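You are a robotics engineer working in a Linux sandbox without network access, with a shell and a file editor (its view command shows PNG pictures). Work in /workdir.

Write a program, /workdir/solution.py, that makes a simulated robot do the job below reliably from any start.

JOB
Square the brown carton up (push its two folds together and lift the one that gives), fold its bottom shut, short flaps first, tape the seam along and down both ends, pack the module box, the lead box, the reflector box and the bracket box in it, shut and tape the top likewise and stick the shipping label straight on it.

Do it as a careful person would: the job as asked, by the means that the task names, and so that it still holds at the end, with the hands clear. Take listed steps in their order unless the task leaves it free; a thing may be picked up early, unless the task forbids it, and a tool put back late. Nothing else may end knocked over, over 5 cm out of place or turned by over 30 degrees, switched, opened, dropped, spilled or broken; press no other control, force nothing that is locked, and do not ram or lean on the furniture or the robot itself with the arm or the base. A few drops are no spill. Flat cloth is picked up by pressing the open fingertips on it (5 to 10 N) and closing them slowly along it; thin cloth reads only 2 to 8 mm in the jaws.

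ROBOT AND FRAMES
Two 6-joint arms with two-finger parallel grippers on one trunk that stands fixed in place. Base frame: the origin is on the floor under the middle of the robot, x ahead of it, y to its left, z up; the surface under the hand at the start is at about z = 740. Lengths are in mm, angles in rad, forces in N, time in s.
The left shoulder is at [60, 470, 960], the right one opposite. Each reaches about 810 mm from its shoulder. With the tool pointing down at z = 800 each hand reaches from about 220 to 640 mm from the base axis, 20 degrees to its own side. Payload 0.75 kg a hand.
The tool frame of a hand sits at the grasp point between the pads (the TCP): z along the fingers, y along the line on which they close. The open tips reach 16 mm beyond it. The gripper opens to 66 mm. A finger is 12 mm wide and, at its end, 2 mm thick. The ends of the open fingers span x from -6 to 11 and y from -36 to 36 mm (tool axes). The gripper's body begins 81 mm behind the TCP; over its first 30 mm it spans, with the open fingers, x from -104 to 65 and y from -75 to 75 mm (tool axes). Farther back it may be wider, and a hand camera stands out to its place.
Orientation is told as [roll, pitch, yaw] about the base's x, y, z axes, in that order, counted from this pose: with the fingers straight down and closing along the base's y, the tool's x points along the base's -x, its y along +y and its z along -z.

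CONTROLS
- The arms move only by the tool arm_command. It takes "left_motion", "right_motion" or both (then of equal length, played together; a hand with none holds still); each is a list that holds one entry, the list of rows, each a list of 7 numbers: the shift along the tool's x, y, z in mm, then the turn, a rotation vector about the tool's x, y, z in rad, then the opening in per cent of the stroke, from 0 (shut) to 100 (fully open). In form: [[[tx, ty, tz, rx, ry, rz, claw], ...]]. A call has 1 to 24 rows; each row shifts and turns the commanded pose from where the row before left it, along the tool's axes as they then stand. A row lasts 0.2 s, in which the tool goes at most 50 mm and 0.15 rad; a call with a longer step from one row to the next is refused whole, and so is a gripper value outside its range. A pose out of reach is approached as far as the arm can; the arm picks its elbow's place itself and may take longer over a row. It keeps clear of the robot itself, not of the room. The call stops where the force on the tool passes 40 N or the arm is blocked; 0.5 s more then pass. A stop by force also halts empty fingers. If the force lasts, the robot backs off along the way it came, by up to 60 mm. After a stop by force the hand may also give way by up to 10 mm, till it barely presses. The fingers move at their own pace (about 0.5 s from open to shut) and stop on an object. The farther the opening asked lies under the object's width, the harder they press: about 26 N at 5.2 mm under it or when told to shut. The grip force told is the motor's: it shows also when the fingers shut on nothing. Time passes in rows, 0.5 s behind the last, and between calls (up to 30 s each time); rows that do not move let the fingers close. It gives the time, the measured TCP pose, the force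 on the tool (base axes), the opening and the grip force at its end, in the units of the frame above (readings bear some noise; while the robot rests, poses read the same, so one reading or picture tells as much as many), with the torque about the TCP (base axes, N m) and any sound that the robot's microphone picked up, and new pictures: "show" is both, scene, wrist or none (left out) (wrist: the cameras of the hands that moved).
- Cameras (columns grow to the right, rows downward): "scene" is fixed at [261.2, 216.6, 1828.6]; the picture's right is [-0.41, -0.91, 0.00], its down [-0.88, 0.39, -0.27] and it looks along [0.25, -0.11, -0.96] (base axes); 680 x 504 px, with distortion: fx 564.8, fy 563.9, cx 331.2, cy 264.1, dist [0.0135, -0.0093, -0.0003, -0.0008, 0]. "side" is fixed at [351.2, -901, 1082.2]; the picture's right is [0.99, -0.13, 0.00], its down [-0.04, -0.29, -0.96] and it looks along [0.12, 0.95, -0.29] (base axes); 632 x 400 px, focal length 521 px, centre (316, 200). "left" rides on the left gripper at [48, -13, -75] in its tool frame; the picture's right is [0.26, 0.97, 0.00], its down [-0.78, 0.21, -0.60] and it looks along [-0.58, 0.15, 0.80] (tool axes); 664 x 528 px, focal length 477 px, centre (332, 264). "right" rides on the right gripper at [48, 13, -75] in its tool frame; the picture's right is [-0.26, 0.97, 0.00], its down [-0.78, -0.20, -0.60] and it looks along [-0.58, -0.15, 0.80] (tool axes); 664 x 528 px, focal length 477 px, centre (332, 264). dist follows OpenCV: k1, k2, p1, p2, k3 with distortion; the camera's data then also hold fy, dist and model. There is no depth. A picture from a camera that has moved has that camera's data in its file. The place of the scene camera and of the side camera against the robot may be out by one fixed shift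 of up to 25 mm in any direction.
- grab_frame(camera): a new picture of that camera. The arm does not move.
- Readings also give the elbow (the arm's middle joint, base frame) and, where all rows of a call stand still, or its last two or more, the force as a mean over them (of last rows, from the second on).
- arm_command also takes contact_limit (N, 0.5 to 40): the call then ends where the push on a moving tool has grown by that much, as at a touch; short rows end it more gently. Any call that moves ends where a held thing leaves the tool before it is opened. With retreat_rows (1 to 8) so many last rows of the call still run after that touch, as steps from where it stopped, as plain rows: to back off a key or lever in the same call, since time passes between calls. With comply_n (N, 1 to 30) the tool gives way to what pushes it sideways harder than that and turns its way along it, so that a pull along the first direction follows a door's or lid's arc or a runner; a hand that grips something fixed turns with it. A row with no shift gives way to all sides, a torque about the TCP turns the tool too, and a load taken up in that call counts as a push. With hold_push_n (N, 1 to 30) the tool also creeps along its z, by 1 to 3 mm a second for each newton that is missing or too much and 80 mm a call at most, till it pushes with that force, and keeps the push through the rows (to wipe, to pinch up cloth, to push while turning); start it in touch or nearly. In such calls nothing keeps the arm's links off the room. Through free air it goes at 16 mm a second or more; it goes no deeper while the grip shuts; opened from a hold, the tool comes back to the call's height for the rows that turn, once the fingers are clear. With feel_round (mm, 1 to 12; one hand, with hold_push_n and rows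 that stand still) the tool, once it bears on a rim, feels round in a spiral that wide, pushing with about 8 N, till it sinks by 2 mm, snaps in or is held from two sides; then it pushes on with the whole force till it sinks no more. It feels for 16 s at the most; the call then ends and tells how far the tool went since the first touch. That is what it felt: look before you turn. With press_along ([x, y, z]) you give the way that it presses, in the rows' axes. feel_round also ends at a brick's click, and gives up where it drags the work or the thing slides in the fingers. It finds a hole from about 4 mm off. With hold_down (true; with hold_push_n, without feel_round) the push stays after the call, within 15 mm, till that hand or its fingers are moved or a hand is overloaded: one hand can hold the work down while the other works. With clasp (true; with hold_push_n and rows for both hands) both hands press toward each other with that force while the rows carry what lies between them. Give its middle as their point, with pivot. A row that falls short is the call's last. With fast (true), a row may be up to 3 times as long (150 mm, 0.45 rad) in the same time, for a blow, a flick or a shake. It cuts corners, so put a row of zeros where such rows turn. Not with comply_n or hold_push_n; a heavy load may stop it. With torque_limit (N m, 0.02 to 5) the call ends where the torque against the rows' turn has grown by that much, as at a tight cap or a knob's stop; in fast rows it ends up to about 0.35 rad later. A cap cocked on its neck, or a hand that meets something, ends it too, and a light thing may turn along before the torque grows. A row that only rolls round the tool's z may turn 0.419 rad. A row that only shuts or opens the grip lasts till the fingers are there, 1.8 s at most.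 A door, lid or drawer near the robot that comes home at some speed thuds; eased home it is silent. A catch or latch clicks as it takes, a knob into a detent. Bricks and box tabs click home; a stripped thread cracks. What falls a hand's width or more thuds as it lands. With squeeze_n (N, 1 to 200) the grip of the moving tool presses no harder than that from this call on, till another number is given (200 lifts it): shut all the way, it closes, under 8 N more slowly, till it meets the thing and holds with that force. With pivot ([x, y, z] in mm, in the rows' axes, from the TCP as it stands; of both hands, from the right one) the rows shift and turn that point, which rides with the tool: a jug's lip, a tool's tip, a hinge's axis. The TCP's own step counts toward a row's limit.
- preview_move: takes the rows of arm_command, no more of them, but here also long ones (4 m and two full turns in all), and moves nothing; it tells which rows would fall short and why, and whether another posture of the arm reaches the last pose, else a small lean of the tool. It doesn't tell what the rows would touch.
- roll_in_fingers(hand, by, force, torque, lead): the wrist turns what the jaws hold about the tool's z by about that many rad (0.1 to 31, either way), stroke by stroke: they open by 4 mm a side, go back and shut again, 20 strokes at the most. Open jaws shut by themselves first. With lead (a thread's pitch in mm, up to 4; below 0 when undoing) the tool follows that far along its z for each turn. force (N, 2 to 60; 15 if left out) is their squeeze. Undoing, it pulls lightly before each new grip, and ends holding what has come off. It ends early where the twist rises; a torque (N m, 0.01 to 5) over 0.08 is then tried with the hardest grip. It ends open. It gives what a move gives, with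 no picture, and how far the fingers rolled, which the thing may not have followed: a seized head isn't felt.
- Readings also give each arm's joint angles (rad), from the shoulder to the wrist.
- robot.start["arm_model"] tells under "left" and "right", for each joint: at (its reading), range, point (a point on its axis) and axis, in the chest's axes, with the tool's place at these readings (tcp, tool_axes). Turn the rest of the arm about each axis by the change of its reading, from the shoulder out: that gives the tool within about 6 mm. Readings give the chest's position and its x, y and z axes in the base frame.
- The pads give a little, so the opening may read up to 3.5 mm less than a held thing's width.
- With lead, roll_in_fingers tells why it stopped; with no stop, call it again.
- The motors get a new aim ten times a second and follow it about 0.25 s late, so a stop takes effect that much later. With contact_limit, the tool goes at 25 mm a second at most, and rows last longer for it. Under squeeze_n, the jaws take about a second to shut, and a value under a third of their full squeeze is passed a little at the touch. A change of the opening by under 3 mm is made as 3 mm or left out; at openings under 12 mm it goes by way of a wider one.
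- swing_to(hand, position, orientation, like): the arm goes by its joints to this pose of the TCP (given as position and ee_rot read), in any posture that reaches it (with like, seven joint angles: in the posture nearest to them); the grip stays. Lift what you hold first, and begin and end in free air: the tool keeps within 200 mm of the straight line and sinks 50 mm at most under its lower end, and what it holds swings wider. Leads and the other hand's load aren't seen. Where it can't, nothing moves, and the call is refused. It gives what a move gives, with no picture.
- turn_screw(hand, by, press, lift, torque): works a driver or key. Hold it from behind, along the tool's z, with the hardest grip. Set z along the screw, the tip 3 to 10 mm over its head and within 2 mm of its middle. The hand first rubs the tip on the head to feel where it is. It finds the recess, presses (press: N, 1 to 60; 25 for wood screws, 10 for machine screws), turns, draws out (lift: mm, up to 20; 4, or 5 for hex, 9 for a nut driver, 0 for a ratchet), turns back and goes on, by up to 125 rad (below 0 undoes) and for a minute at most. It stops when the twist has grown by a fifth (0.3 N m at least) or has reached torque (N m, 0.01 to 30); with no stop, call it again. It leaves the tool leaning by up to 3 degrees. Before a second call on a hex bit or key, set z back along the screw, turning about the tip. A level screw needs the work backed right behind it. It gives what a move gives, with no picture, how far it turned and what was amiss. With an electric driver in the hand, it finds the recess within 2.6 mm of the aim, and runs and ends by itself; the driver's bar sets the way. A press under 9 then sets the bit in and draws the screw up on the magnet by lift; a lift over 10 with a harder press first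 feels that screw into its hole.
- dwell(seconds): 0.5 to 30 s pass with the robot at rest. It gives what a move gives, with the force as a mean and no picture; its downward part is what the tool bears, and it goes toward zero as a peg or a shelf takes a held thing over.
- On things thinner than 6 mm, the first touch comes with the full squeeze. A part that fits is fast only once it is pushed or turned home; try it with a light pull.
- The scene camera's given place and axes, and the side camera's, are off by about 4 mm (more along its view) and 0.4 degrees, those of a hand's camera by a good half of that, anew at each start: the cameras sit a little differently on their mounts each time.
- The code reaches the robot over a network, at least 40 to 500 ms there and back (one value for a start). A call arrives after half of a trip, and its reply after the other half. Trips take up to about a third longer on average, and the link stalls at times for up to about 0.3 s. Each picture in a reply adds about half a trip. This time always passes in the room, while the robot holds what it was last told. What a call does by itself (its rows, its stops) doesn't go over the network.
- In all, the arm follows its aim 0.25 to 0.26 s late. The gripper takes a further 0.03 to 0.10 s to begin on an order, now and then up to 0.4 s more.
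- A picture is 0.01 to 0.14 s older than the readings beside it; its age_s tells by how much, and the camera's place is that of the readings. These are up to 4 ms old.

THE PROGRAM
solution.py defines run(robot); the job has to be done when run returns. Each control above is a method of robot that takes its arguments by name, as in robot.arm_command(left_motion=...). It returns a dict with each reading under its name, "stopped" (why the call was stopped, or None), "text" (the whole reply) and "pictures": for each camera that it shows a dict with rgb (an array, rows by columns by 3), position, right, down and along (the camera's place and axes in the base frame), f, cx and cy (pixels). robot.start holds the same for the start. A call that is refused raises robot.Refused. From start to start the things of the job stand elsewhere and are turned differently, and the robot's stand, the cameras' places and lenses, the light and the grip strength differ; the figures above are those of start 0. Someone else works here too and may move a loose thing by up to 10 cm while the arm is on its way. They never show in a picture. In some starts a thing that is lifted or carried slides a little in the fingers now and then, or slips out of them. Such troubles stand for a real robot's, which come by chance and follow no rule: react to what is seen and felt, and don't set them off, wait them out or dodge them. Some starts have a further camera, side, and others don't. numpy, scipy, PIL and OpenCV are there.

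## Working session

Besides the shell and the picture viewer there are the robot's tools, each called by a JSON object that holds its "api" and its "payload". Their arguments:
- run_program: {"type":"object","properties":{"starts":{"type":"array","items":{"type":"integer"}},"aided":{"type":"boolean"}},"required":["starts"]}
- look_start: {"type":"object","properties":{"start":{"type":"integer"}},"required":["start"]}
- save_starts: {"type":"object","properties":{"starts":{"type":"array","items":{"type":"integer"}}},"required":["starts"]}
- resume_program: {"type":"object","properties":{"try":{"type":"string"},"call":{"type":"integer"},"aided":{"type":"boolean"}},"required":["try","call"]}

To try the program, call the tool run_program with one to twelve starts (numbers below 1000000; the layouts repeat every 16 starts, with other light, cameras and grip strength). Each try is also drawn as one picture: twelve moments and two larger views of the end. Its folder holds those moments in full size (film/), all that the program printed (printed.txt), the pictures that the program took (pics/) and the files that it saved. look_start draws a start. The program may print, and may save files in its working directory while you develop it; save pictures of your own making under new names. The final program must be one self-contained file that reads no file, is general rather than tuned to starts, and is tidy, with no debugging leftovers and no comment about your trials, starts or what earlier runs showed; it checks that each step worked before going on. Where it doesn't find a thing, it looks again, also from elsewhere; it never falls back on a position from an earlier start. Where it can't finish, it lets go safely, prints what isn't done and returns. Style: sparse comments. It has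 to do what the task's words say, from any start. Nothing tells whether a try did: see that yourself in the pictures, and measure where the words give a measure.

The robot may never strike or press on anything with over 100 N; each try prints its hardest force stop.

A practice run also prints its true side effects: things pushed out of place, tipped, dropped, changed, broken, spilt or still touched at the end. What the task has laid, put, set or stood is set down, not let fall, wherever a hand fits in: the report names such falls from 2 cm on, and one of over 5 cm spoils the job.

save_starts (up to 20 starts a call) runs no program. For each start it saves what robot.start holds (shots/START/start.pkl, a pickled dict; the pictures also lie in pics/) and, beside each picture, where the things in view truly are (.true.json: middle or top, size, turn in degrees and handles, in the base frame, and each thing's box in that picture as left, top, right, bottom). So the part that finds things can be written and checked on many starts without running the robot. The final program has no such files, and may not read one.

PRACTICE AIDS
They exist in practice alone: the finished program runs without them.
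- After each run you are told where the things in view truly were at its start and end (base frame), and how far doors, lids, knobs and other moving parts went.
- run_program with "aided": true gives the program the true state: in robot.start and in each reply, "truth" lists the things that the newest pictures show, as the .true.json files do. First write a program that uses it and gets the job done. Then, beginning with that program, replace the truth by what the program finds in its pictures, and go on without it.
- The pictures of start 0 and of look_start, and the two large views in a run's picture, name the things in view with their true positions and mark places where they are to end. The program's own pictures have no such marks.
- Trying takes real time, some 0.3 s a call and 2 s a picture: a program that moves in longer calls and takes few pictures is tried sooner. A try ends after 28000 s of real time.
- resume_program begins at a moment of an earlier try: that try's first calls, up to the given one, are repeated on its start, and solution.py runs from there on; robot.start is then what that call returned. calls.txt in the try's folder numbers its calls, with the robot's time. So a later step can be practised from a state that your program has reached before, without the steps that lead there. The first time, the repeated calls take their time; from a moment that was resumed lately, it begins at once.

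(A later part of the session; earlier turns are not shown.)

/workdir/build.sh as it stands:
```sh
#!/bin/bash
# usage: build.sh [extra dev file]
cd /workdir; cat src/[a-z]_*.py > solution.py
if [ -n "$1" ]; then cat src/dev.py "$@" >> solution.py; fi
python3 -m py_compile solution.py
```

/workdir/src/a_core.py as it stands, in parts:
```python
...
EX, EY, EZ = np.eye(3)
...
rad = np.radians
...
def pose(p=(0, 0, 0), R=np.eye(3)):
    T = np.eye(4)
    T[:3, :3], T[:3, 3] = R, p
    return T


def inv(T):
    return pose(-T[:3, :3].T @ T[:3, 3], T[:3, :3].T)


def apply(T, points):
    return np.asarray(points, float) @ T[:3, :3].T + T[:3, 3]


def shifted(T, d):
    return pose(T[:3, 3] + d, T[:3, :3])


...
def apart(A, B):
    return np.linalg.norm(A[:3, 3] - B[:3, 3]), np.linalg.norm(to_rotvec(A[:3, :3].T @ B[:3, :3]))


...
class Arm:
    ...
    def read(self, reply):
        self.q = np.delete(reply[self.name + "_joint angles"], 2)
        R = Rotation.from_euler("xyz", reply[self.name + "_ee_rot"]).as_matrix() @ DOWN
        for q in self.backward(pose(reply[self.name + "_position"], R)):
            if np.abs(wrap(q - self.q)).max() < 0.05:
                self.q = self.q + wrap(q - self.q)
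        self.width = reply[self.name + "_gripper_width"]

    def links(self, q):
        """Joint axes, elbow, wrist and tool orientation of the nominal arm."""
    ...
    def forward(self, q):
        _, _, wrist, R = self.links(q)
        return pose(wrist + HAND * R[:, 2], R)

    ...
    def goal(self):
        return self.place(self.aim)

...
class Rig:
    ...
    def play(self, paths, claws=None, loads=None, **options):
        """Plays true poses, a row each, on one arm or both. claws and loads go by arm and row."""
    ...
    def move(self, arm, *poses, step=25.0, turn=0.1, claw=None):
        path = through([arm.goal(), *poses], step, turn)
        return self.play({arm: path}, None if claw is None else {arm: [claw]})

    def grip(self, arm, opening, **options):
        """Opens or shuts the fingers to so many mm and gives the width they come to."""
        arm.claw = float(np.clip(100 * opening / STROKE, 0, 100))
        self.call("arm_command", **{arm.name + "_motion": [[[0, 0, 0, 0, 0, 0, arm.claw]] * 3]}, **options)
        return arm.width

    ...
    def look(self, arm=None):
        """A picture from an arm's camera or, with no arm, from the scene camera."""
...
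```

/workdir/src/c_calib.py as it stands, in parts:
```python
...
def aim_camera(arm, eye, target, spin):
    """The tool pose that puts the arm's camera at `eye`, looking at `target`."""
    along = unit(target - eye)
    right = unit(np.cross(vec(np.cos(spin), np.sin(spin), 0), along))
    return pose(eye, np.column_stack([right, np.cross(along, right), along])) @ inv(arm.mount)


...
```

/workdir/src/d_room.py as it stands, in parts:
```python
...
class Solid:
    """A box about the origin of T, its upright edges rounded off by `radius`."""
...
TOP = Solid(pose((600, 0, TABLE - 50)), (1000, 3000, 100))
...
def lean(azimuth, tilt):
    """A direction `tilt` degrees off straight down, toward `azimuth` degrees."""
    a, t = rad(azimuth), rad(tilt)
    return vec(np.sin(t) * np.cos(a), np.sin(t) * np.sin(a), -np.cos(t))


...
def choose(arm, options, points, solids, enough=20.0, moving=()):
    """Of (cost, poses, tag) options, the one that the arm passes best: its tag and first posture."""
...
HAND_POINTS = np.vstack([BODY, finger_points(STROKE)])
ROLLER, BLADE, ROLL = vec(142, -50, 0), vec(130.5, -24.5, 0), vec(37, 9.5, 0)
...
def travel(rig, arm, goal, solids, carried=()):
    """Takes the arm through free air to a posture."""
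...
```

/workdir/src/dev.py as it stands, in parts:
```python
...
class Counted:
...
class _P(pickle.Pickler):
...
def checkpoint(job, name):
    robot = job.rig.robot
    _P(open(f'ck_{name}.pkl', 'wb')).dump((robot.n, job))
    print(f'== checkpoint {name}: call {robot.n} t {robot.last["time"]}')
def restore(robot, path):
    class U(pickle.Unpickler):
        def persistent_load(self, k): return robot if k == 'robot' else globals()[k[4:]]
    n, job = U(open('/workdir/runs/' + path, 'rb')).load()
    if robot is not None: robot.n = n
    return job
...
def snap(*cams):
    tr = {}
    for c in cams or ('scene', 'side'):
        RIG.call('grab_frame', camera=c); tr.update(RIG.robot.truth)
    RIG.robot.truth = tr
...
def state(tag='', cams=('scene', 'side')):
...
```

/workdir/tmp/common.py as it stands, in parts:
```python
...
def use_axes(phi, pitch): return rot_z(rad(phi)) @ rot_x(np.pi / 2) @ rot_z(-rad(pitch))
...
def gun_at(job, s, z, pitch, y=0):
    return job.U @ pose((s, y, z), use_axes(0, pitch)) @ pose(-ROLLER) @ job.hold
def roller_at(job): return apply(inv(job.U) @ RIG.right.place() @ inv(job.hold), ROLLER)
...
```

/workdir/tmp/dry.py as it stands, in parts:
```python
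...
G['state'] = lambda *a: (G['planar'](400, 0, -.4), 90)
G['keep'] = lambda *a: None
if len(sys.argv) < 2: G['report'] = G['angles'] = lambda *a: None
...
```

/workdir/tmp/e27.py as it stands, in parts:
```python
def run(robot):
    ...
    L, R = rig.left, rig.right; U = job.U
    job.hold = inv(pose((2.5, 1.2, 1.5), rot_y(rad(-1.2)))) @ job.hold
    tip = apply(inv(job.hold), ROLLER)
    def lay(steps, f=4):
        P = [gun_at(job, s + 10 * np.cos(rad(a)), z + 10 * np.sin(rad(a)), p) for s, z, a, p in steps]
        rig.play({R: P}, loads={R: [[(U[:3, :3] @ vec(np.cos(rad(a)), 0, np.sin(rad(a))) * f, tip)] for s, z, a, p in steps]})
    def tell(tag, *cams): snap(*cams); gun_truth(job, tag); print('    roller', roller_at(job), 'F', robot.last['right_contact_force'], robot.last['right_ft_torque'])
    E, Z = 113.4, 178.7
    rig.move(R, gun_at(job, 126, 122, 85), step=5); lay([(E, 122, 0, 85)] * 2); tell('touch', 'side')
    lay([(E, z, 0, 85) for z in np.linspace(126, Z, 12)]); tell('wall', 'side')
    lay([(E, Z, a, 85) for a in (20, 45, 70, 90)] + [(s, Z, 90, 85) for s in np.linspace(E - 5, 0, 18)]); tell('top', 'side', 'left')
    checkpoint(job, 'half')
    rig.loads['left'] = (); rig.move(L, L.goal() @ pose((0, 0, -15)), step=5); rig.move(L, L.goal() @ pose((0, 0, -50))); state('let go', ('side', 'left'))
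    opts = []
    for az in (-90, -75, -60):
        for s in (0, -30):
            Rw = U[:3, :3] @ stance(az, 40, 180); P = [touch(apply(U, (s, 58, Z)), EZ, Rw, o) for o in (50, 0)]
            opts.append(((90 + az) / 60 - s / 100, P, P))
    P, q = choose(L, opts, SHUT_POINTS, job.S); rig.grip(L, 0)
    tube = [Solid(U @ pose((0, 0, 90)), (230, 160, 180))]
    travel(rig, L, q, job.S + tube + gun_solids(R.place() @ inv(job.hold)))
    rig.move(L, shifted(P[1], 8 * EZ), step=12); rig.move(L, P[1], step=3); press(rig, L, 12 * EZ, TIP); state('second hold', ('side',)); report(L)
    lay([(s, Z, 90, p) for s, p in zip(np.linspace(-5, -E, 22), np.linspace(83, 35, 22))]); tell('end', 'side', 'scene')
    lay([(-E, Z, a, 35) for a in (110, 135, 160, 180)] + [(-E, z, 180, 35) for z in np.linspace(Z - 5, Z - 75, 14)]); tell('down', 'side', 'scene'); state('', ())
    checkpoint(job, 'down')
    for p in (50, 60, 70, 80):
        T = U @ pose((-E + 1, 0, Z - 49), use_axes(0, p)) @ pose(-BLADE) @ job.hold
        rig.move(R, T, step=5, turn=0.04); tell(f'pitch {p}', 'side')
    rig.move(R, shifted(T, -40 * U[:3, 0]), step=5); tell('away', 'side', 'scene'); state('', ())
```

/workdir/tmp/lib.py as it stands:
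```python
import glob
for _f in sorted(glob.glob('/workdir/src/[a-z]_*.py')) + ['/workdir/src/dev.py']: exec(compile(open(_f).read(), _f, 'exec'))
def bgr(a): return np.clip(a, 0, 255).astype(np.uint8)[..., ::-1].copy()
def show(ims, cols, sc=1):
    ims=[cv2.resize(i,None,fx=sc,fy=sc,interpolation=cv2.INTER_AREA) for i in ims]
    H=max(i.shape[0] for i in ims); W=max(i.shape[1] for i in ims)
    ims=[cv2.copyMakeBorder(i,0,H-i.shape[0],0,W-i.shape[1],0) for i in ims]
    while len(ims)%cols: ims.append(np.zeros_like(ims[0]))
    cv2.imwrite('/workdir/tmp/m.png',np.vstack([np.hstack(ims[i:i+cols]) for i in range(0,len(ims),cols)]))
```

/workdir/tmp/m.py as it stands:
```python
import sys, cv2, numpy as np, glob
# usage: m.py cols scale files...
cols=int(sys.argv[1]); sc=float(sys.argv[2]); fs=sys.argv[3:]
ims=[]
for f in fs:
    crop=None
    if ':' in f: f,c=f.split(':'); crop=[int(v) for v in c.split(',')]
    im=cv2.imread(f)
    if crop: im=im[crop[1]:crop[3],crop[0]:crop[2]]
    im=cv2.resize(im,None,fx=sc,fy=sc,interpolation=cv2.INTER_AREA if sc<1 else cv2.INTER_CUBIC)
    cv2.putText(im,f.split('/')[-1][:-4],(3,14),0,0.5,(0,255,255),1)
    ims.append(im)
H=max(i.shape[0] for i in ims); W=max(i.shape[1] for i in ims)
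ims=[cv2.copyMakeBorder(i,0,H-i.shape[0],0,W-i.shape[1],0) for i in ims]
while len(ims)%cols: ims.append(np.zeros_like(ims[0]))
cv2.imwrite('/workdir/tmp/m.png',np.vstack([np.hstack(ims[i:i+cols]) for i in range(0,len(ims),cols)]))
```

{"api": "resume_program", "payload": {"try": "050_start13", "call": 288, "aided": true}}

```text
start 13: the program ran to its end; ended at 603 s after 40 calls; force stops 0; side effects: wp carton back bottom is still touched; wp gun is still touched; picture: runs/051_start13/film.png
truly, at the start (base frame, mm): brown carton middle [425.0, 55.0, 742.0], turned -90.0 degrees; module box middle [305.0, 272.0, 758.0], turned -105.0 degrees; brown carton inside top [380.0, 55.0, 818.0], turned -90.0 degrees; lead box middle [445.0, 244.0, 755.0], turned 174.0 degrees; reflector box middle [401.0, 463.0, 751.0], turned 10.0 degrees; bracket box middle [419.0, -461.0, 756.0], turned 79.0 degrees; shipping label middle [555.0, 270.0, 815.0], turned -90.0 degrees; brown carton back bottom flap middle [336.0, -95.0, 751.0], turned to 0.0 degrees (shut 90.0, open 0.0); brown carton front bottom flap middle [336.0, 55.0, 742.0], turned to 0.0 degrees (shut 90.0, open 0.0); brown carton right bottom flap middle [340.0, -130.0, 744.0], turned to -0.0 degrees (shut 90.0, open 0.0); brown carton left bottom flap middle [340.0, 90.0, 748.0], turned to 0.0 degrees (shut 90.0, open 0.0); label feeder middle [581.0, 270.0, 777.0], turned -90.0 degrees; brown carton back wall middle [425.0, -95.0, 751.0], turned to 178.0 degrees (shut 90.0, open 0.0); brown carton right wall middle [425.0, -130.0, 744.0], turned to 2.0 degrees (shut 90.0, open 0.0); brown carton left wall middle [425.0, 90.0, 748.0], turned to 2.0 degrees (shut 90.0, open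 0.0); brown carton back top flap middle [514.0, -95.0, 751.0], turned to 0.0 degrees (shut 90.0, open 0.0)
truly, at the end (base frame, mm): brown carton middle [337.0, -46.0, 866.0], turned -44.0 degrees; module box middle [305.0, 272.0, 758.0], turned -105.0 degrees; brown carton inside top [390.0, 9.0, 911.0], turned -44.0 degrees; lead box middle [445.0, 244.0, 755.0], turned 174.0 degrees; reflector box middle [401.0, 463.0, 751.0], turned 10.0 degrees; bracket box middle [419.0, -461.0, 756.0], turned 79.0 degrees; shipping label middle [555.0, 270.0, 815.0], turned -90.0 degrees; brown carton back bottom flap middle [421.0, 34.0, 917.0], turned to 90.4 degrees (shut 90.0, open 0.0); brown carton back wall middle [447.0, 61.0, 866.0], turned to 92.1 degrees (shut 90.0, open 0.0); red tape gun middle [303.0, 101.0, 1071.0], turned -33.0 degrees; brown carton left bottom flap middle [338.0, 58.0, 913.0], turned to 90.4 degrees (shut 90.0, open 0.0); brown carton right bottom flap middle [446.0, -43.0, 913.0], turned to 90.1 degrees (shut 90.0, open 0.0); brown carton front bottom flap middle [364.0, -18.0, 917.0], turned to 90.3 degrees (shut 90.0, open 0.0); brown carton left wall middle [312.0, 85.0, 866.0], turned to 87.8 degrees (shut 90.0, open 0.0); brown carton right wall middle [473.0, -70.0, 866.0], turned to 87.8 degrees (shut 90.0, open 0.0); brown carton back top flap middle [447.0, 61.0, 778.0], turned to 0.8 degrees (shut 90.0, open 0.0)
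truly, parts that move: brown carton back bottom flap turns from 90 (shut) to 0 (open) degrees: 0 at the start, 0 to 90.4 on the way, 90.4 at the end; brown carton front bottom flap turns from 90 (shut) to 0 (open) degrees: 0 at the start, 0 to 90.4 on the way, 90.3 at the end; brown carton right bottom flap turns from 90 (shut) to 0 (open) degrees: -0 at the start, -0 to 90.1 on the way, 90.1 at the end; brown carton left bottom flap turns from 90 (shut) to 0 (open) degrees: 0 at the start, 0 to 90.4 on the way, 90.4 at the end; brown carton back wall turns from 90 (shut) to 0 (open) degrees: 178 at the start, 91.9 to 178 on the way, 92.1 at the end; brown carton right wall turns from 90 (shut) to 0 (open) degrees: 2 at the start, 2 to 88.1 on the way, 87.8 at the end; brown carton left wall turns from 90 (shut) to 0 (open) degrees: 2 at the start, 2 to 88.1 on the way, 87.8 at the end; brown carton back top flap turns from 90 (shut) to 0 (open) degrees: 0 at the start, -0.2 to 0.8 on the way, 0.8 at the end
touch [291] gun c(in expected) [ 0.2  0.5 -0.5] tilt 90 exp 90 droop 0.1 pry 1.2 w 21.8
    roller [123.6   0.1 121.1] F [5.4, -0.6, -3.7] [-0.19, -0.53, 0.04]
wall [293] gun c(in expected) [-1.8  0.5  0.3] tilt 90 exp 90 droop -0.1 pry 0.9 w 21.8
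    roller [122.4  -0.2 175.9] F [1.7, -2.6, -10.4] [-0.21, -0.52, 0.02]
   #294 arm_command: heard: rip, rip, rip
top [296] gun c(in expected) [1.6 0.3 0.1] tilt 90 exp 90 droop -0.2 pry 0.5 w 21.8
    roller [  2.4   0.8 191.7] F [-2.6, -7.4, 1.5] [-0.07, 0.11, 0.13]
== checkpoint half: call 296 t 565.2
let go [300] mid [391.8   6.5 866.3] axis [   0    0 -100] yaw 46 th 88 bb=90 fb=90 ft=1 lb=90 lt=-1 rb=90
second hold [311] mid [391.8   6.5 866.3] axis [   0    0 -100] yaw 46 th 88 bb=90 bt=-0 fb=90 lb=90 rb=90
 [311] left at [435.3  62.  931.2] err [-1.9 -0.4 -1.7] dq [ 0.  -0.   0.5  0.4 -0.1 -0.2] F [2.0, -0.3, 17.6] w 0.0
   #312 arm_command: heard: rip, rip, rip
end [314] gun c(in expected) [ 0.5 -0.8 -0.7] tilt 89 exp 90 droop -0.9 pry 0.6 w 21.8
    roller [-110.2   -0.5  189.5] F [1.6, -11.6, 2.0] [-0.3, -0.23, 0.27]
   #315 arm_command: heard: rip, rip
down [317] gun c(in expected) [-7.7 10.8 -2.6] tilt 92 exp 92 droop 0.3 pry 17.6 w 26.5
    roller [-101.3    6.5  141.3] F [-0.4, 3.1, 8.8] [-1.36, -0.84, -0.05]
 [317] mid [391.5   6.5 866.3] axis [   0    0 -100] yaw 46 th 88 bb=90 bt=-0 fb=90 lb=90 rb=90
== checkpoint down: call 317 t 591.0
   #318 arm_command: heard: rip, rip
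pitch 50 [319] gun c(in expected) [-7.1 11.5 -2.5] tilt 93 exp 94 droop 0.7 pry 18.4 w 26.7
    roller [-112.1    9.2  149.4] F [-1.3, 9.9, 6.5] [-1.13, -1.06, -0.32]
pitch 60 [321] gun c(in expected) [-7.6 11.8 -2.3] tilt 94 exp 94 droop 0.9 pry 18.5 w 26.7
    roller [-113.4   10.6  157.1] F [-1.4, 7.7, 9.0] [-1.22, -1.25, -0.28]
pitch 70 [323] gun c(in expected) [-7.4 11.4 -1.3] tilt 95 exp 95 droop 1.0 pry 18.0 w 26.7
    roller [-115.6   13.2  166.4] F [-2.5, 5.4, 14.8] [-1.42, -0.95, -0.51]
pitch 80 [325] gun c(in expected) [-6.6 11.3 -1.5] tilt 97 exp 97 droop 1.2 pry 17.8 w 26.7
    roller [-116.9   16.9  177.5] F [-0.9, 5.8, 17.9] [-1.03, -1.01, -0.31]
away [328] gun c(in expected) [-8.2 14.4 -3.6] tilt 96 exp 96 droop 3.7 pry 22.2 w 28.6
    roller [-145.7   18.7  168.9] F [2.3, -9.7, 18.3] [-1.57, -1.73, 0.25]
 [328] mid [392.3   7.5 866.3] axis [   0    0 -100] yaw 46 th 88 bb=90 bt=1 fb=90 lb=90 rb=90
```

```bash
cd /workdir; P=runs/051_start13/pics; ls $P | grep png | tr '\n' ' '; S=($(ls $P/*side.png)); C=($(ls $P/*scene.png)); python3 tmp/m.py 3 2 ${S[1]}:170,50,420,270 ${S[2]}:170,50,420,270 ${S[5]}:120,0,370,220 ${S[6]}:120,0,370,220 ${S[8]}:120,0,370,220 ${S[-1]}:120,0,370,220  ${C[0]}:220,160,470,380 ${C[1]}:220,160,470,380 ${C[2]}:220,160,470,380
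```

```text
349_right.png 352_side.png 354_side.png 356_side.png 357_left.png 360_side.png 361_left.png 373_side.png 375_side.png 376_scene.png 378_side.png 379_scene.png 381_side.png 383_side.png 385_side.png 387_side.png 389_side.png 390_scene.png 
```

View /workdir/tmp/m.png

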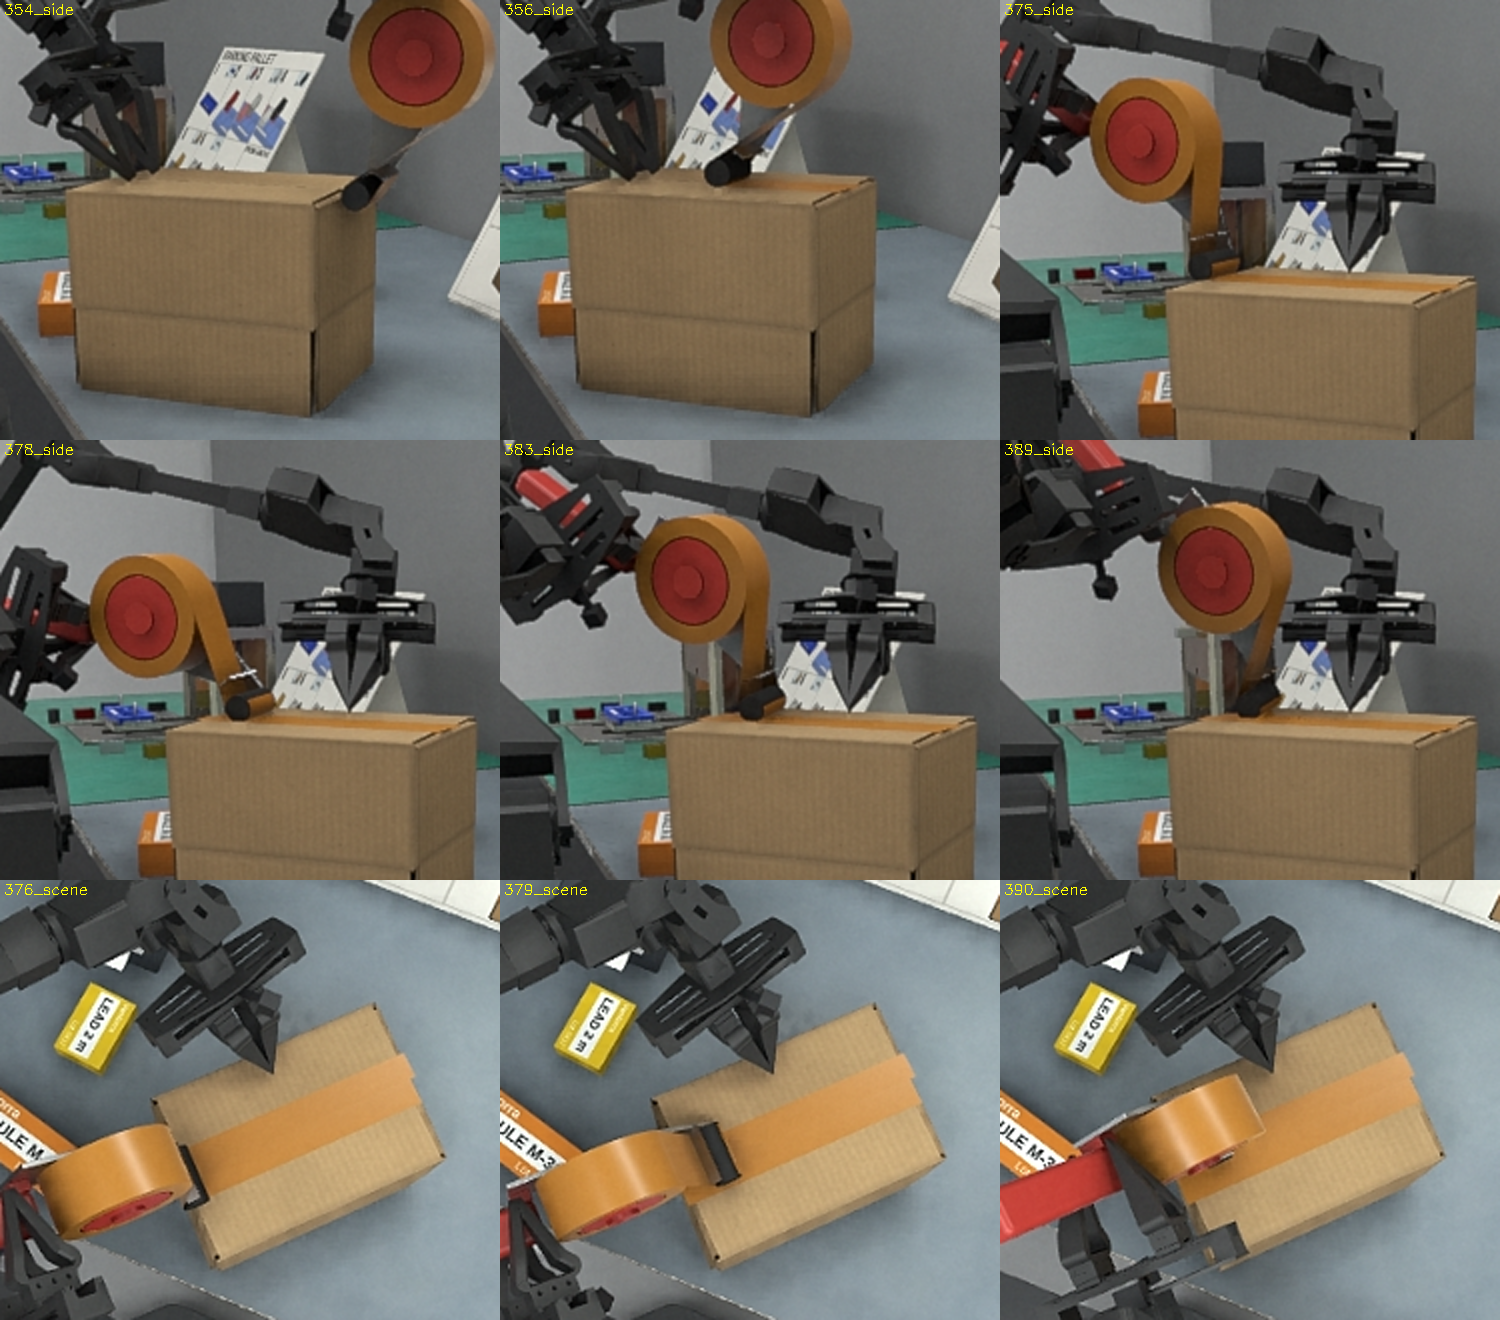

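```bash
cd /workdir
python3 - <<'EOF'
s=open('/workdir/tmp/e27.py').read()
a=s.index("    rig.move(R, gun_at(job, 126, 122, 85)"); b=s.index("    checkpoint(job, 'half')")
s=s[:a]+"""    rig.move(R, gun_at(job, 140, 118, 120), turn=0.07); rig.move(R, gun_at(job, 126, 118, 120), step=5); lay([(E, 118, 0, 120)] * 2, 3); tell('touch', 'side')
    lay([(E, z, 0, 120) for z in np.linspace(122, 150, 7)], 3); tell('wall 3N', 'side')
    lay([(E, z, 0, 120) for z in np.linspace(150, Z - 3, 7)], 5); tell('wall 5N', 'side')
    lay([(E, Z, a, p) for a, p in ((0, 116), (20, 112), (45, 106), (70, 100), (90, 95), (90, 90))] + [(s, Z, 90, 85) for s in np.linspace(E - 5, 0, 18)]); tell('top', 'side', 'left')
"""+s[b:]
s=s.replace("""    lay([(-E, Z, a, 35) for a in (110, 135, 160, 180)] + [(-E, z, 180, 35) for z in np.linspace(Z - 5, Z - 75, 14)]); tell('down', 'side', 'scene'); state('', ())
""","""    checkpoint(job, 'edge')
    rig.move(R, gun_at(job, -E - 24, Z + 8, 30), gun_at(job, -E - 22, Z - 8, 20), step=4, turn=0.05); tell('past', 'side')
    lay([(-E - 5, Z - 8, 180, 20)], 1); lay([(-E, z, 180, 20) for z in np.linspace(Z - 8, Z - 72, 14)], 3); tell('down', 'side', 'scene'); state('', ())
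""").replace("for p in (50, 60, 70, 80):","for p in (40, 50, 60, 70, 80):").replace("(-E + 1, 0, Z - 49)","(-E + 1 - 5 * (p < 45), 0, Z - 47)")
open('/workdir/tmp/e28.py','w').write(s)
EOF
./build.sh tmp/common.py tmp/e28.py && python3 tmp/dry.py | tail -2
```

```text
    roller [-175.5    0.   115.9] F [0, 0, 0] [0, 0, 0]
dry ok
```

{"api": "resume_program", "payload": {"try": "050_start13", "call": 288, "aided": true}}

```text
start 13: the program ran to its end; ended at 620 s after 49 calls; force stops 0; side effects: wp carton back bottom is still touched; wp gun is still touched; picture: runs/052_start13/film.png
truly, at the start (base frame, mm): brown carton middle [425.0, 55.0, 742.0], turned -90.0 degrees; module box middle [305.0, 272.0, 758.0], turned -105.0 degrees; brown carton inside top [380.0, 55.0, 818.0], turned -90.0 degrees; lead box middle [445.0, 244.0, 755.0], turned 174.0 degrees; reflector box middle [401.0, 463.0, 751.0], turned 10.0 degrees; bracket box middle [419.0, -461.0, 756.0], turned 79.0 degrees; shipping label middle [555.0, 270.0, 815.0], turned -90.0 degrees; brown carton back bottom flap middle [336.0, -95.0, 751.0], turned to 0.0 degrees (shut 90.0, open 0.0); brown carton front bottom flap middle [336.0, 55.0, 742.0], turned to 0.0 degrees (shut 90.0, open 0.0); brown carton right bottom flap middle [340.0, -130.0, 744.0], turned to -0.0 degrees (shut 90.0, open 0.0); brown carton left bottom flap middle [340.0, 90.0, 748.0], turned to 0.0 degrees (shut 90.0, open 0.0); label feeder middle [581.0, 270.0, 777.0], turned -90.0 degrees; brown carton back wall middle [425.0, -95.0, 751.0], turned to 178.0 degrees (shut 90.0, open 0.0); brown carton right wall middle [425.0, -130.0, 744.0], turned to 2.0 degrees (shut 90.0,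 open 0.0); brown carton left wall middle [425.0, 90.0, 748.0], turned to 2.0 degrees (shut 90.0, open 0.0); brown carton back top flap middle [514.0, -95.0, 751.0], turned to 0.0 degrees (shut 90.0, open 0.0)
truly, at the end (base frame, mm): brown carton middle [341.0, -55.0, 866.0], turned -43.0 degrees; module box middle [305.0, 272.0, 758.0], turned -105.0 degrees; brown carton inside top [393.0, 2.0, 911.0], turned -43.0 degrees; lead box middle [445.0, 244.0, 755.0], turned 174.0 degrees; reflector box middle [401.0, 463.0, 751.0], turned 10.0 degrees; bracket box middle [419.0, -461.0, 756.0], turned 79.0 degrees; shipping label middle [555.0, 270.0, 815.0], turned -90.0 degrees; brown carton back bottom flap middle [423.0, 26.0, 917.0], turned to 90.1 degrees (shut 90.0, open 0.0); brown carton back wall middle [449.0, 54.0, 866.0], turned to 92.2 degrees (shut 90.0, open 0.0); red tape gun middle [282.0, 113.0, 1021.0], turned -47.0 degrees; brown carton left bottom flap middle [340.0, 49.0, 913.0], turned to 89.8 degrees (shut 90.0, open 0.0); brown carton right bottom flap middle [450.0, -49.0, 913.0], turned to 89.8 degrees (shut 90.0, open 0.0); brown carton front bottom flap middle [367.0, -27.0, 917.0], turned to 90.0 degrees (shut 90.0, open 0.0); brown carton left wall middle [313.0, 76.0, 866.0], turned to 87.8 degrees (shut 90.0, open 0.0); brown carton right wall middle [477.0, -76.0, 866.0], turned to 87.8 degrees (shut 90.0, open 0.0); brown carton back top flap middle [449.0, 54.0, 778.0], turned to -0.2 degrees (shut 90.0, open 0.0)
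truly, parts that move: brown carton back bottom flap turns from 90 (shut) to 0 (open) degrees: 0 at the start, 0 to 90.3 on the way, 90.1 at the end; brown carton front bottom flap turns from 90 (shut) to 0 (open) degrees: 0 at the start, 0 to 90.3 on the way, 90 at the end; brown carton right bottom flap turns from 90 (shut) to 0 (open) degrees: -0 at the start, -0 to 90 on the way, 89.8 at the end; brown carton left bottom flap turns from 90 (shut) to 0 (open) degrees: 0 at the start, 0 to 90 on the way, 89.8 at the end; brown carton back wall turns from 90 (shut) to 0 (open) degrees: 178 at the start, 92.1 to 178 on the way, 92.2 at the end; brown carton right wall turns from 90 (shut) to 0 (open) degrees: 2 at the start, 2 to 87.9 on the way, 87.8 at the end; brown carton left wall turns from 90 (shut) to 0 (open) degrees: 2 at the start, 2 to 87.9 on the way, 87.8 at the end; brown carton back top flap turns from 90 (shut) to 0 (open) degrees: 0 at the start, -0.9 to 0 on the way, -0.2 at the end
p 91 droop -0.8 pry 1.1 w 21.8
    roller [  2.5   1.7 191.8] F [-2.0, -8.5, 2.1] [-0.13, 0.11, 0.1]
== checkpoint half: call 299 t 569.2
let go [303] mid [391.4   6.5 866.3] axis [   0    0 -100] yaw 46 th 88 bb=90 fb=90 ft=1 lb=90 lt=-1 rb=90
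second hold [314] mid [391.    6.3 866.3] axis [   0    0 -100] yaw 46 th 88 bb=90 bt=-1 fb=90 lb=90 rb=90
 [314] left at [435.8  60.9 931.3] err [-1.4 -1.5 -1.6] dq [ 0.1  0.   0.4  0.5 -0.4 -0.1] F [10.1, -4.2, 20.3] w 0.0
   #315 arm_command: heard: rip, rip, rip
end [317] gun c(in expected) [-1.3 -0.3 -0.8] tilt 89 exp 90 droop -0.5 pry 1.3 w 21.8
    roller [-112.1   -2.9  189. ] F [1.6, -11.7, 0.4] [-0.29, -0.2, 0.25]
== checkpoint edge: call 317 t 590.5
past [319] gun c(in expected) [-0.3  0.1 -1.1] tilt 89 exp 90 droop -1.2 pry 0.3 w 21.8
    roller [-136.    -1.1  168.2] F [0.7, -13.2, -1.6] [0.14, 0.41, 0.17]
down [323] gun c(in expected) [-0.4 -1.3 -0.6] tilt 90 exp 90 droop -2.6 pry -1.0 w 21.8
    roller [-122.6   -1.4  105.7] F [-1.3, -10.4, -0.1] [0.24, 0.53, 0.13]
 [323] mid [391.    6.  866.3] axis [   0    0 -100] yaw 46 th 88 bb=90 bt=-1 fb=90 lb=90 rb=90
== checkpoint down: call 323 t 600.3
   #324 arm_command: heard: snap
stopped: stopped in row 7 (right hand): the arm was blocked; the commanded pose is now the measured one
pitch 40 [325] gun c(in expected) [ 1.  -1.  -0.6] tilt 86 exp 86 droop -2.7 pry -0.7 w 21.8
    roller [-121.8  -14.9   50.8] F [0.4, -6.0, -1.5] [0.4, 0.05, -0.1]
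stopped: stopped in row 9 (right hand): the arm was blocked; the commanded pose is now the measured one
pitch 50 [327] gun c(in expected) [ 0.  -1.  -0.4] tilt 85 exp 86 droop -2.8 pry -1.1 w 21.8
    roller [-121.5  -16.1   34.1] F [0.7, -6.9, 0.3] [0.05, 0.19, 0.08]
pitch 60 [330] gun c(in expected) [ 1.5 -1.3 -0. ] tilt 90 exp 91 droop -2.4 pry -0.8 w 21.8
    roller [-132.     2.7  123.8] F [0.1, 13.0, -7.6] [0.29, 0.02, -0.1]
pitch 70 [332] gun c(in expected) [ 0.9 -0.6  1.3] tilt 90 exp 91 droop -2.8 pry -0.8 w 21.8
    roller [-134.9    3.7  126.6] F [1.1, 12.1, -7.0] [0.21, -0.06, -0.1]
pitch 80 [334] gun c(in expected) [ 1.5 -1.   0.5] tilt 90 exp 92 droop -2.5 pry -0.8 w 21.8
    roller [-142.6    2.6  134.6] F [1.1, 12.1, -5.7] [0.28, 0.13, -0.21]
away [337] gun c(in expected) [ 1.5 -0.2  0.1] tilt 90 exp 92 droop -2.1 pry -0.8 w 21.8
    roller [-178.3    4.1  134.2] F [-0.8, -10.8, -3.9] [-0.02, 0.16, 0.2]
 [337] mid [395.   -0.3 866.3] axis [   0    0 -100] yaw 47 th 88 bb=90 bt=-0 fb=90 lb=90 rb=90
```

```bash
cd /workdir; head -12 runs/052_start13/printed.txt; P=runs/052_start13/pics; S=($(ls $P/*side.png)); C=($(ls $P/*scene.png)); python3 tmp/m.py 3 1.6 ${S[1]}:150,30,450,270 ${S[3]}:150,30,450,270 ${S[7]}:70,30,370,270 ${S[8]}:70,30,370,270 ${S[9]}:70,30,370,270 ${S[-1]}:70,30,370,270  ${C[1]}:170,160,470,400 ${C[2]}:170,160,470,400
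```

```text
touch [292] gun c(in expected) [0.3 0.6 0.5] tilt 90 exp 90 droop 0.2 pry 0.6 w 21.8
    roller [124.4  -0.4 113.7] F [11.1, 1.8, -8.6] [-0.34, -0.25, -0.04]
wall 3N [294] gun c(in expected) [-0.3  1.2  1. ] tilt 90 exp 90 droop -0.2 pry 1.4 w 21.8
    roller [122.9  -1.1 144.8] F [1.2, -1.6, -10.8] [-0.22, -0.46, 0.06]
wall 5N [296] gun c(in expected) [0.4 2.3 0.8] tilt 90 exp 90 droop 0.2 pry 2.0 w 21.8
    roller [121.7  -1.  169.8] F [3.0, -3.1, -10.8] [-0.27, -0.62, 0.01]
   #297 arm_command: heard: rip, rip, rip
top [299] gun c(in expected) [1.7 0.4 0.3] tilt 90 exp 91 droop -0.8 pry 1.1 w 21.8
    roller [  2.5   1.7 191.8] F [-2.0, -8.5, 2.1] [-0.13, 0.11, 0.1]
== checkpoint half: call 299 t 569.2
let go [303] mid [391.4   6.5 866.3] axis [   0    0 -100] yaw 46 th 88 bb=90 fb=90 ft=1 lb=90 lt=-1 rb=90
second hold [314] mid [391.    6.3 866.3] axis [   0    0 -100] yaw 46 th 88 bb=90 bt=-1 fb=90 lb=90 rb=90
```

View /workdir/tmp/m.png

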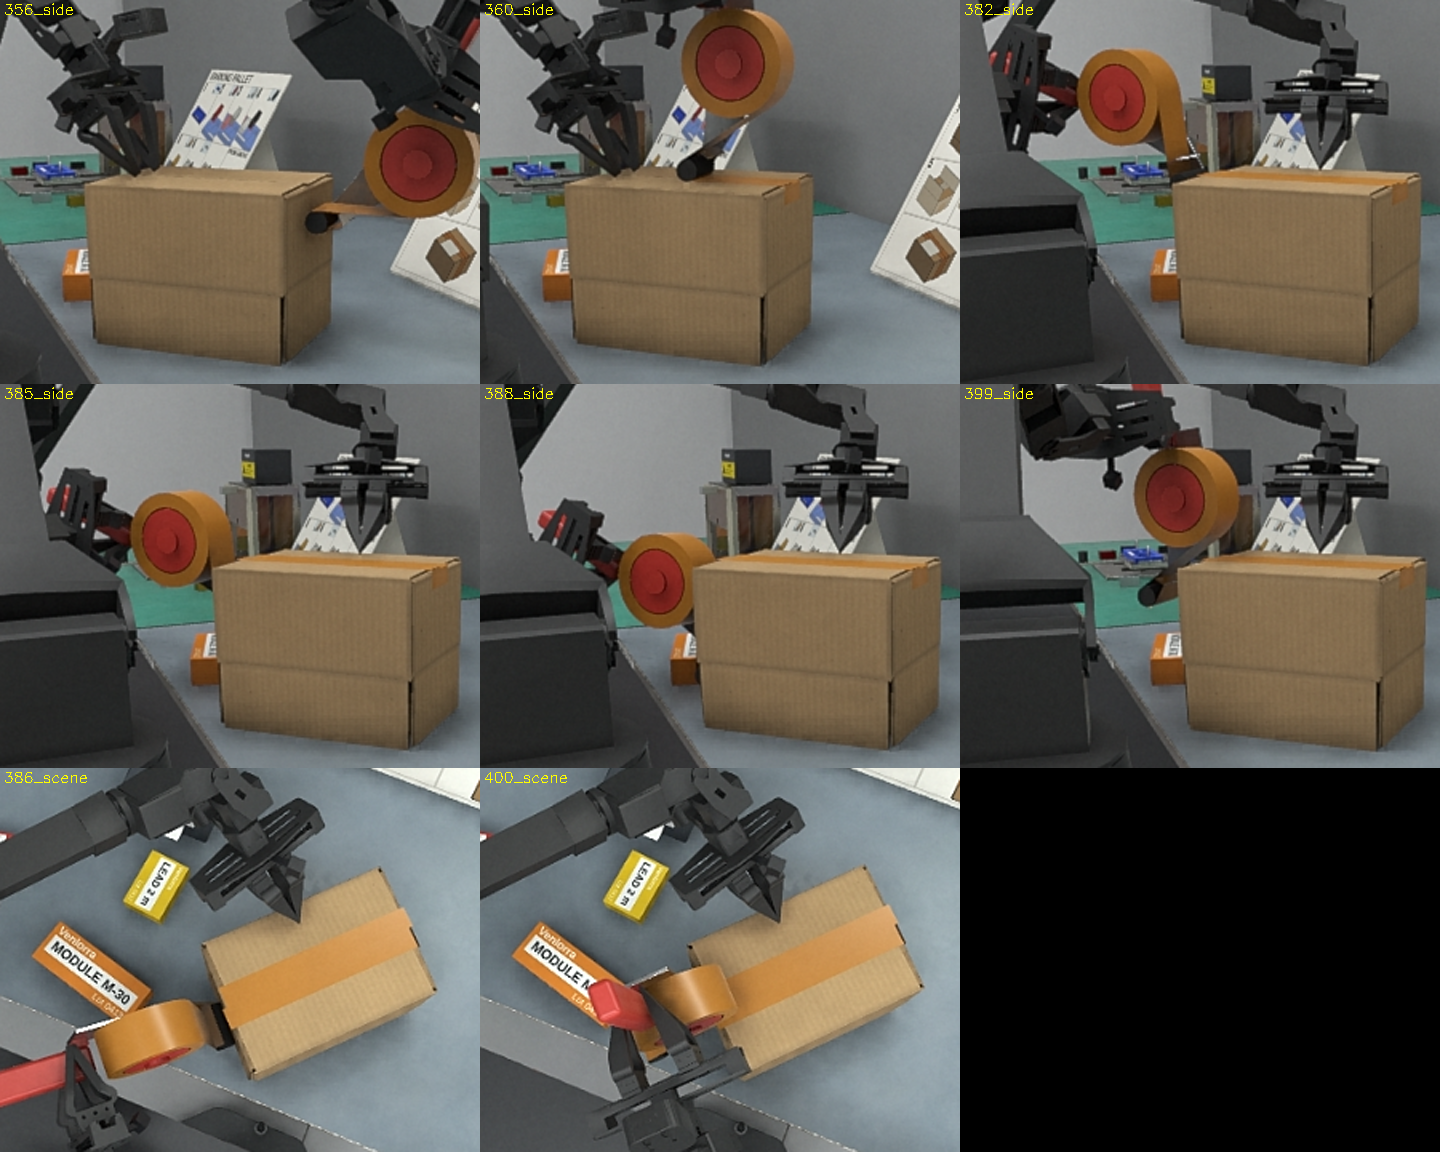

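```bash
cd /workdir; tail -16 runs/052_start13/calls.txt | cut -c1-250; cat > tmp/t6.py <<'EOF'
exec(open('/workdir/tmp/lib.py').read()); exec(open('/workdir/tmp/common.py').read())
job = restore(None, '052_start13/ck_down.pkl'); rig = job.rig; R = rig.right; U = job.U
print(np.degrees(R.aim), np.degrees(R.q), R.told[:3,3], R.links(R.aim)[1:3])
def call(name, **k): print(np.array(k['right_motion'][0]) * (1,1,1,57,57,57,1)); return dict(stopped=None)
rig.call = call
E, Z = 113.4, 178.7
T = U @ pose((-E + 1 - 5, 0, Z - 47), use_axes(0, 40)) @ pose(-BLADE) @ job.hold
rig.move(R, T, step=5, turn=0.04); print(np.degrees(R.aim), R.told[:3,3], R.links(R.aim)[1:3])
EOF
python3 tmp/t6.py; ls runs/052_start13/film
```

```text
322 600.4 s grab_frame
323 600.5 s grab_frame
324 602.6 s arm_command
325 602.7 s grab_frame
326 605.0 s arm_command
327 605.1 s grab_frame
328 609.0 s arm_command
329 612.6 s arm_command
330 612.7 s grab_frame
331 614.8 s arm_command
332 614.9 s grab_frame
333 617.0 s arm_command
334 617.2 s grab_frame
335 619.7 s arm_command
336 619.8 s grab_frame
337 620.0 s grab_frame
[  92.1   55.4   62.3   64.3  -51.8 -123. ] [  92.1   55.1   62.5   64.9  -52.  -122.6] [186.5 221.5 966.2] (array([  49.5, -189.4, 1081.1]), array([ 39.6,  76. , 941.5]))
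[[-13.1 -25.7  -4.9   0.3  -1.4   3.3   0. ]
 [  1.7  -4.4   0.1  -0.1   0.    1.5   0. ]
 [  1.6  -4.5   0.   -0.1   0.    1.5   0. ]
 [  1.4  -4.5   0.   -0.1   0.    1.5   0. ]
 [  1.3  -4.6   0.   -0.1   0.    1.5   0. ]
 [  1.2  -4.6   0.   -0.1   0.    1.5   0. ]
 [  1.1  -4.6   0.   -0.1   0.    1.5   0. ]
 [  1.   -4.7   0.   -0.1   0.    1.5   0. ]
 [  0.8  -4.7   0.   -0.1   0.    1.5   0. ]
 [  0.7  -4.7   0.   -0.1   0.    1.5   0. ]
 [  0.6  -4.7   0.   -0.1   0.    1.5   0. ]
 [  0.4  -4.7   0.   -0.1   0.    1.5   0. ]
 [  0.3  -4.8  -0.   -0.1   0.    1.5   0. ]]
[  88.9   44.4   73.7   61.9  -48.7 -101.4] [ 207.   190.7 1035.6] (array([  64.9, -217.5, 1132.5]), array([ 70.1,  47.3, 991.6]))
00_554s.png
01_554s.png
02_584s.png
03_584s.png
04_591s.png
05_591s.png
06_601s.png
07_601s.png
08_620s.png
09_620s.png
10_620s.png
11_620s.png
```

View /workdir/runs/052_start13/film.png

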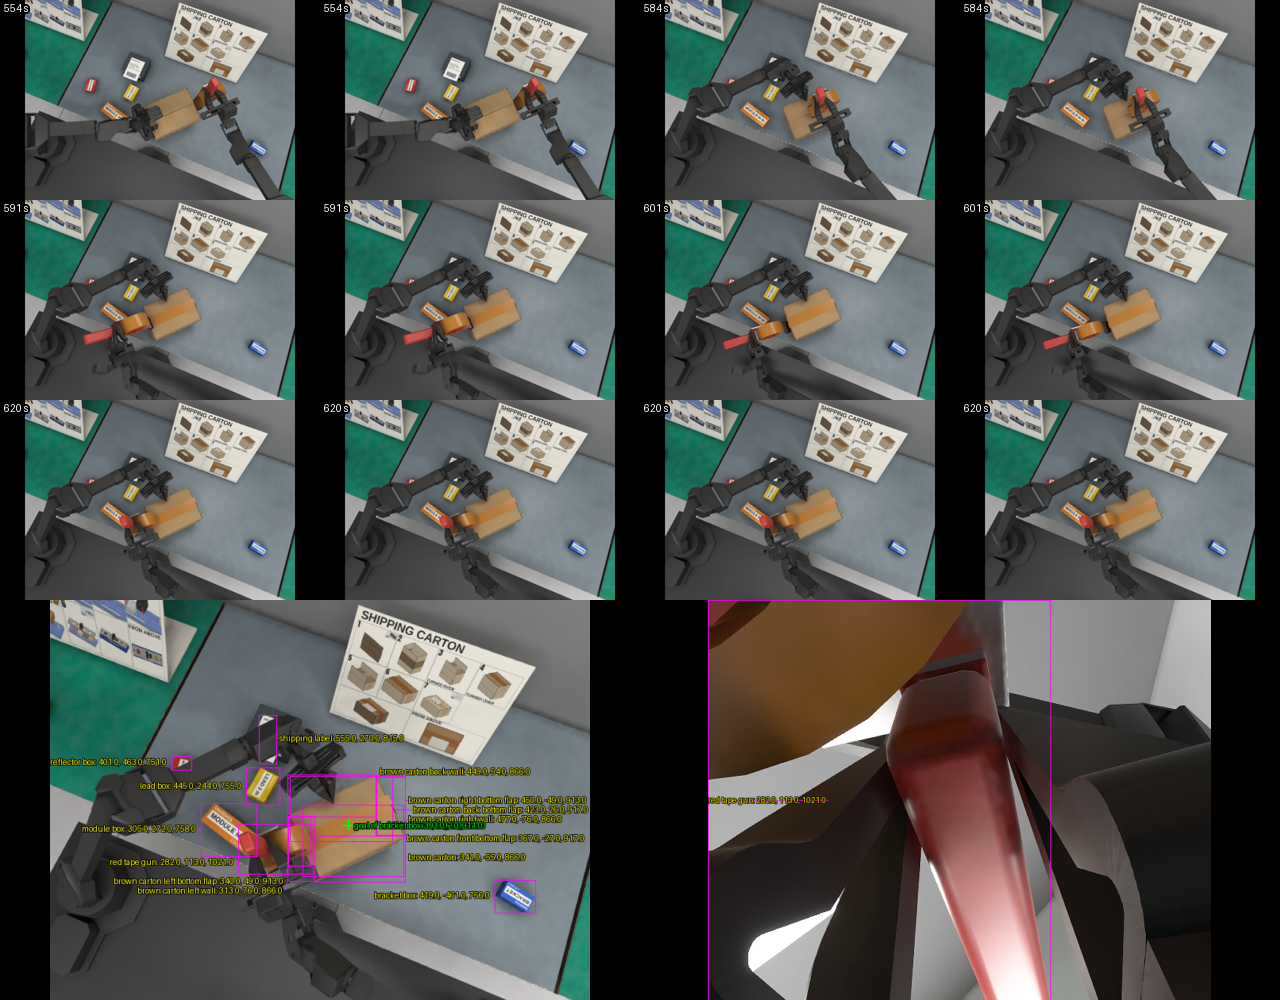

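```bash
cd /workdir
cat >> tmp/common.py <<'EOF'
def peek(job, arm, target, dist=260, solids=(), azs=range(0, 360, 15), els=(35, 50, 65)):
    opts = []
    for az in azs:
        for el in els:
            for spin in (0, 90, 180, 270):
                T = aim_camera(arm, target - dist * lean(az, 90 - el), target, rad(az + spin + 1))
                opts.append((abs(el - els[0]) / 50 + list(azs).index(az) / 20, [T], None))
    job.rig.grip(arm, 66)
    travel(job.rig, arm, choose(arm, opts, HAND_POINTS, [*solids, TOP])[1], solids); job.rig.call('dwell', seconds=0.5)
    return job.rig.look(arm)
EOF
cat > tmp/e29.py <<'EOF'
def run(robot):
    global RIG
    robot = Counted(robot); job = restore(robot, '052_start13/ck_down.pkl'); RIG = rig = job.rig
    L, R = rig.left, rig.right; U = job.U
    tip = apply(inv(job.hold), ROLLER); E, Z = 113.4, 178.7
    for p in (23, 26, 29, 32, 35, 38, 42, 46, 50):
        ok = rig.play({R: [gun_at(job, -E - 10, Z - 72, q) for q in (p - 1.5, p)]}, loads={R: [[(-U[:3, 0] * 3, tip)]] * 2})
        print(p, roller_at(job), 'lag', apart(R.told, R.forward(R.q))[0].round(), robot.last['right_contact_force'], robot.last['right_ft_torque'])
    rig.move(R, gun_at(job, -E - 50, Z - 60, 55), gun_at(job, -E - 50, Z + 40, 70), step=12); snap('side', 'scene')
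    rig.loads['left'] = (); rig.move(L, shifted(L.goal(), 10 * EZ), step=4); rig.move(L, shifted(L.goal(), 40 * EZ))
    rig.move(R, gun_at(job, 100, Z + 60, 80, -200))
    tube = [Solid(U @ pose((0, 0, 90)), (230, 160, 180))]
    peek(job, L, apply(U, (-E, 0, 140)), 230, job.S + tube, (-45, -60, -75)); state()
    checkpoint(job, 'cut')
EOF
./build.sh tmp/common.py tmp/e29.py && sed -i "s/^G\['keep'\]/G['Rig'].look = lambda *a: None\nG['keep']/" tmp/dry.py && python3 tmp/dry.py | tail -2
```

```text
50 [-123.4    0.   106.7] lag 42.0 [0, 0, 0] [0, 0, 0]
dry ok
```

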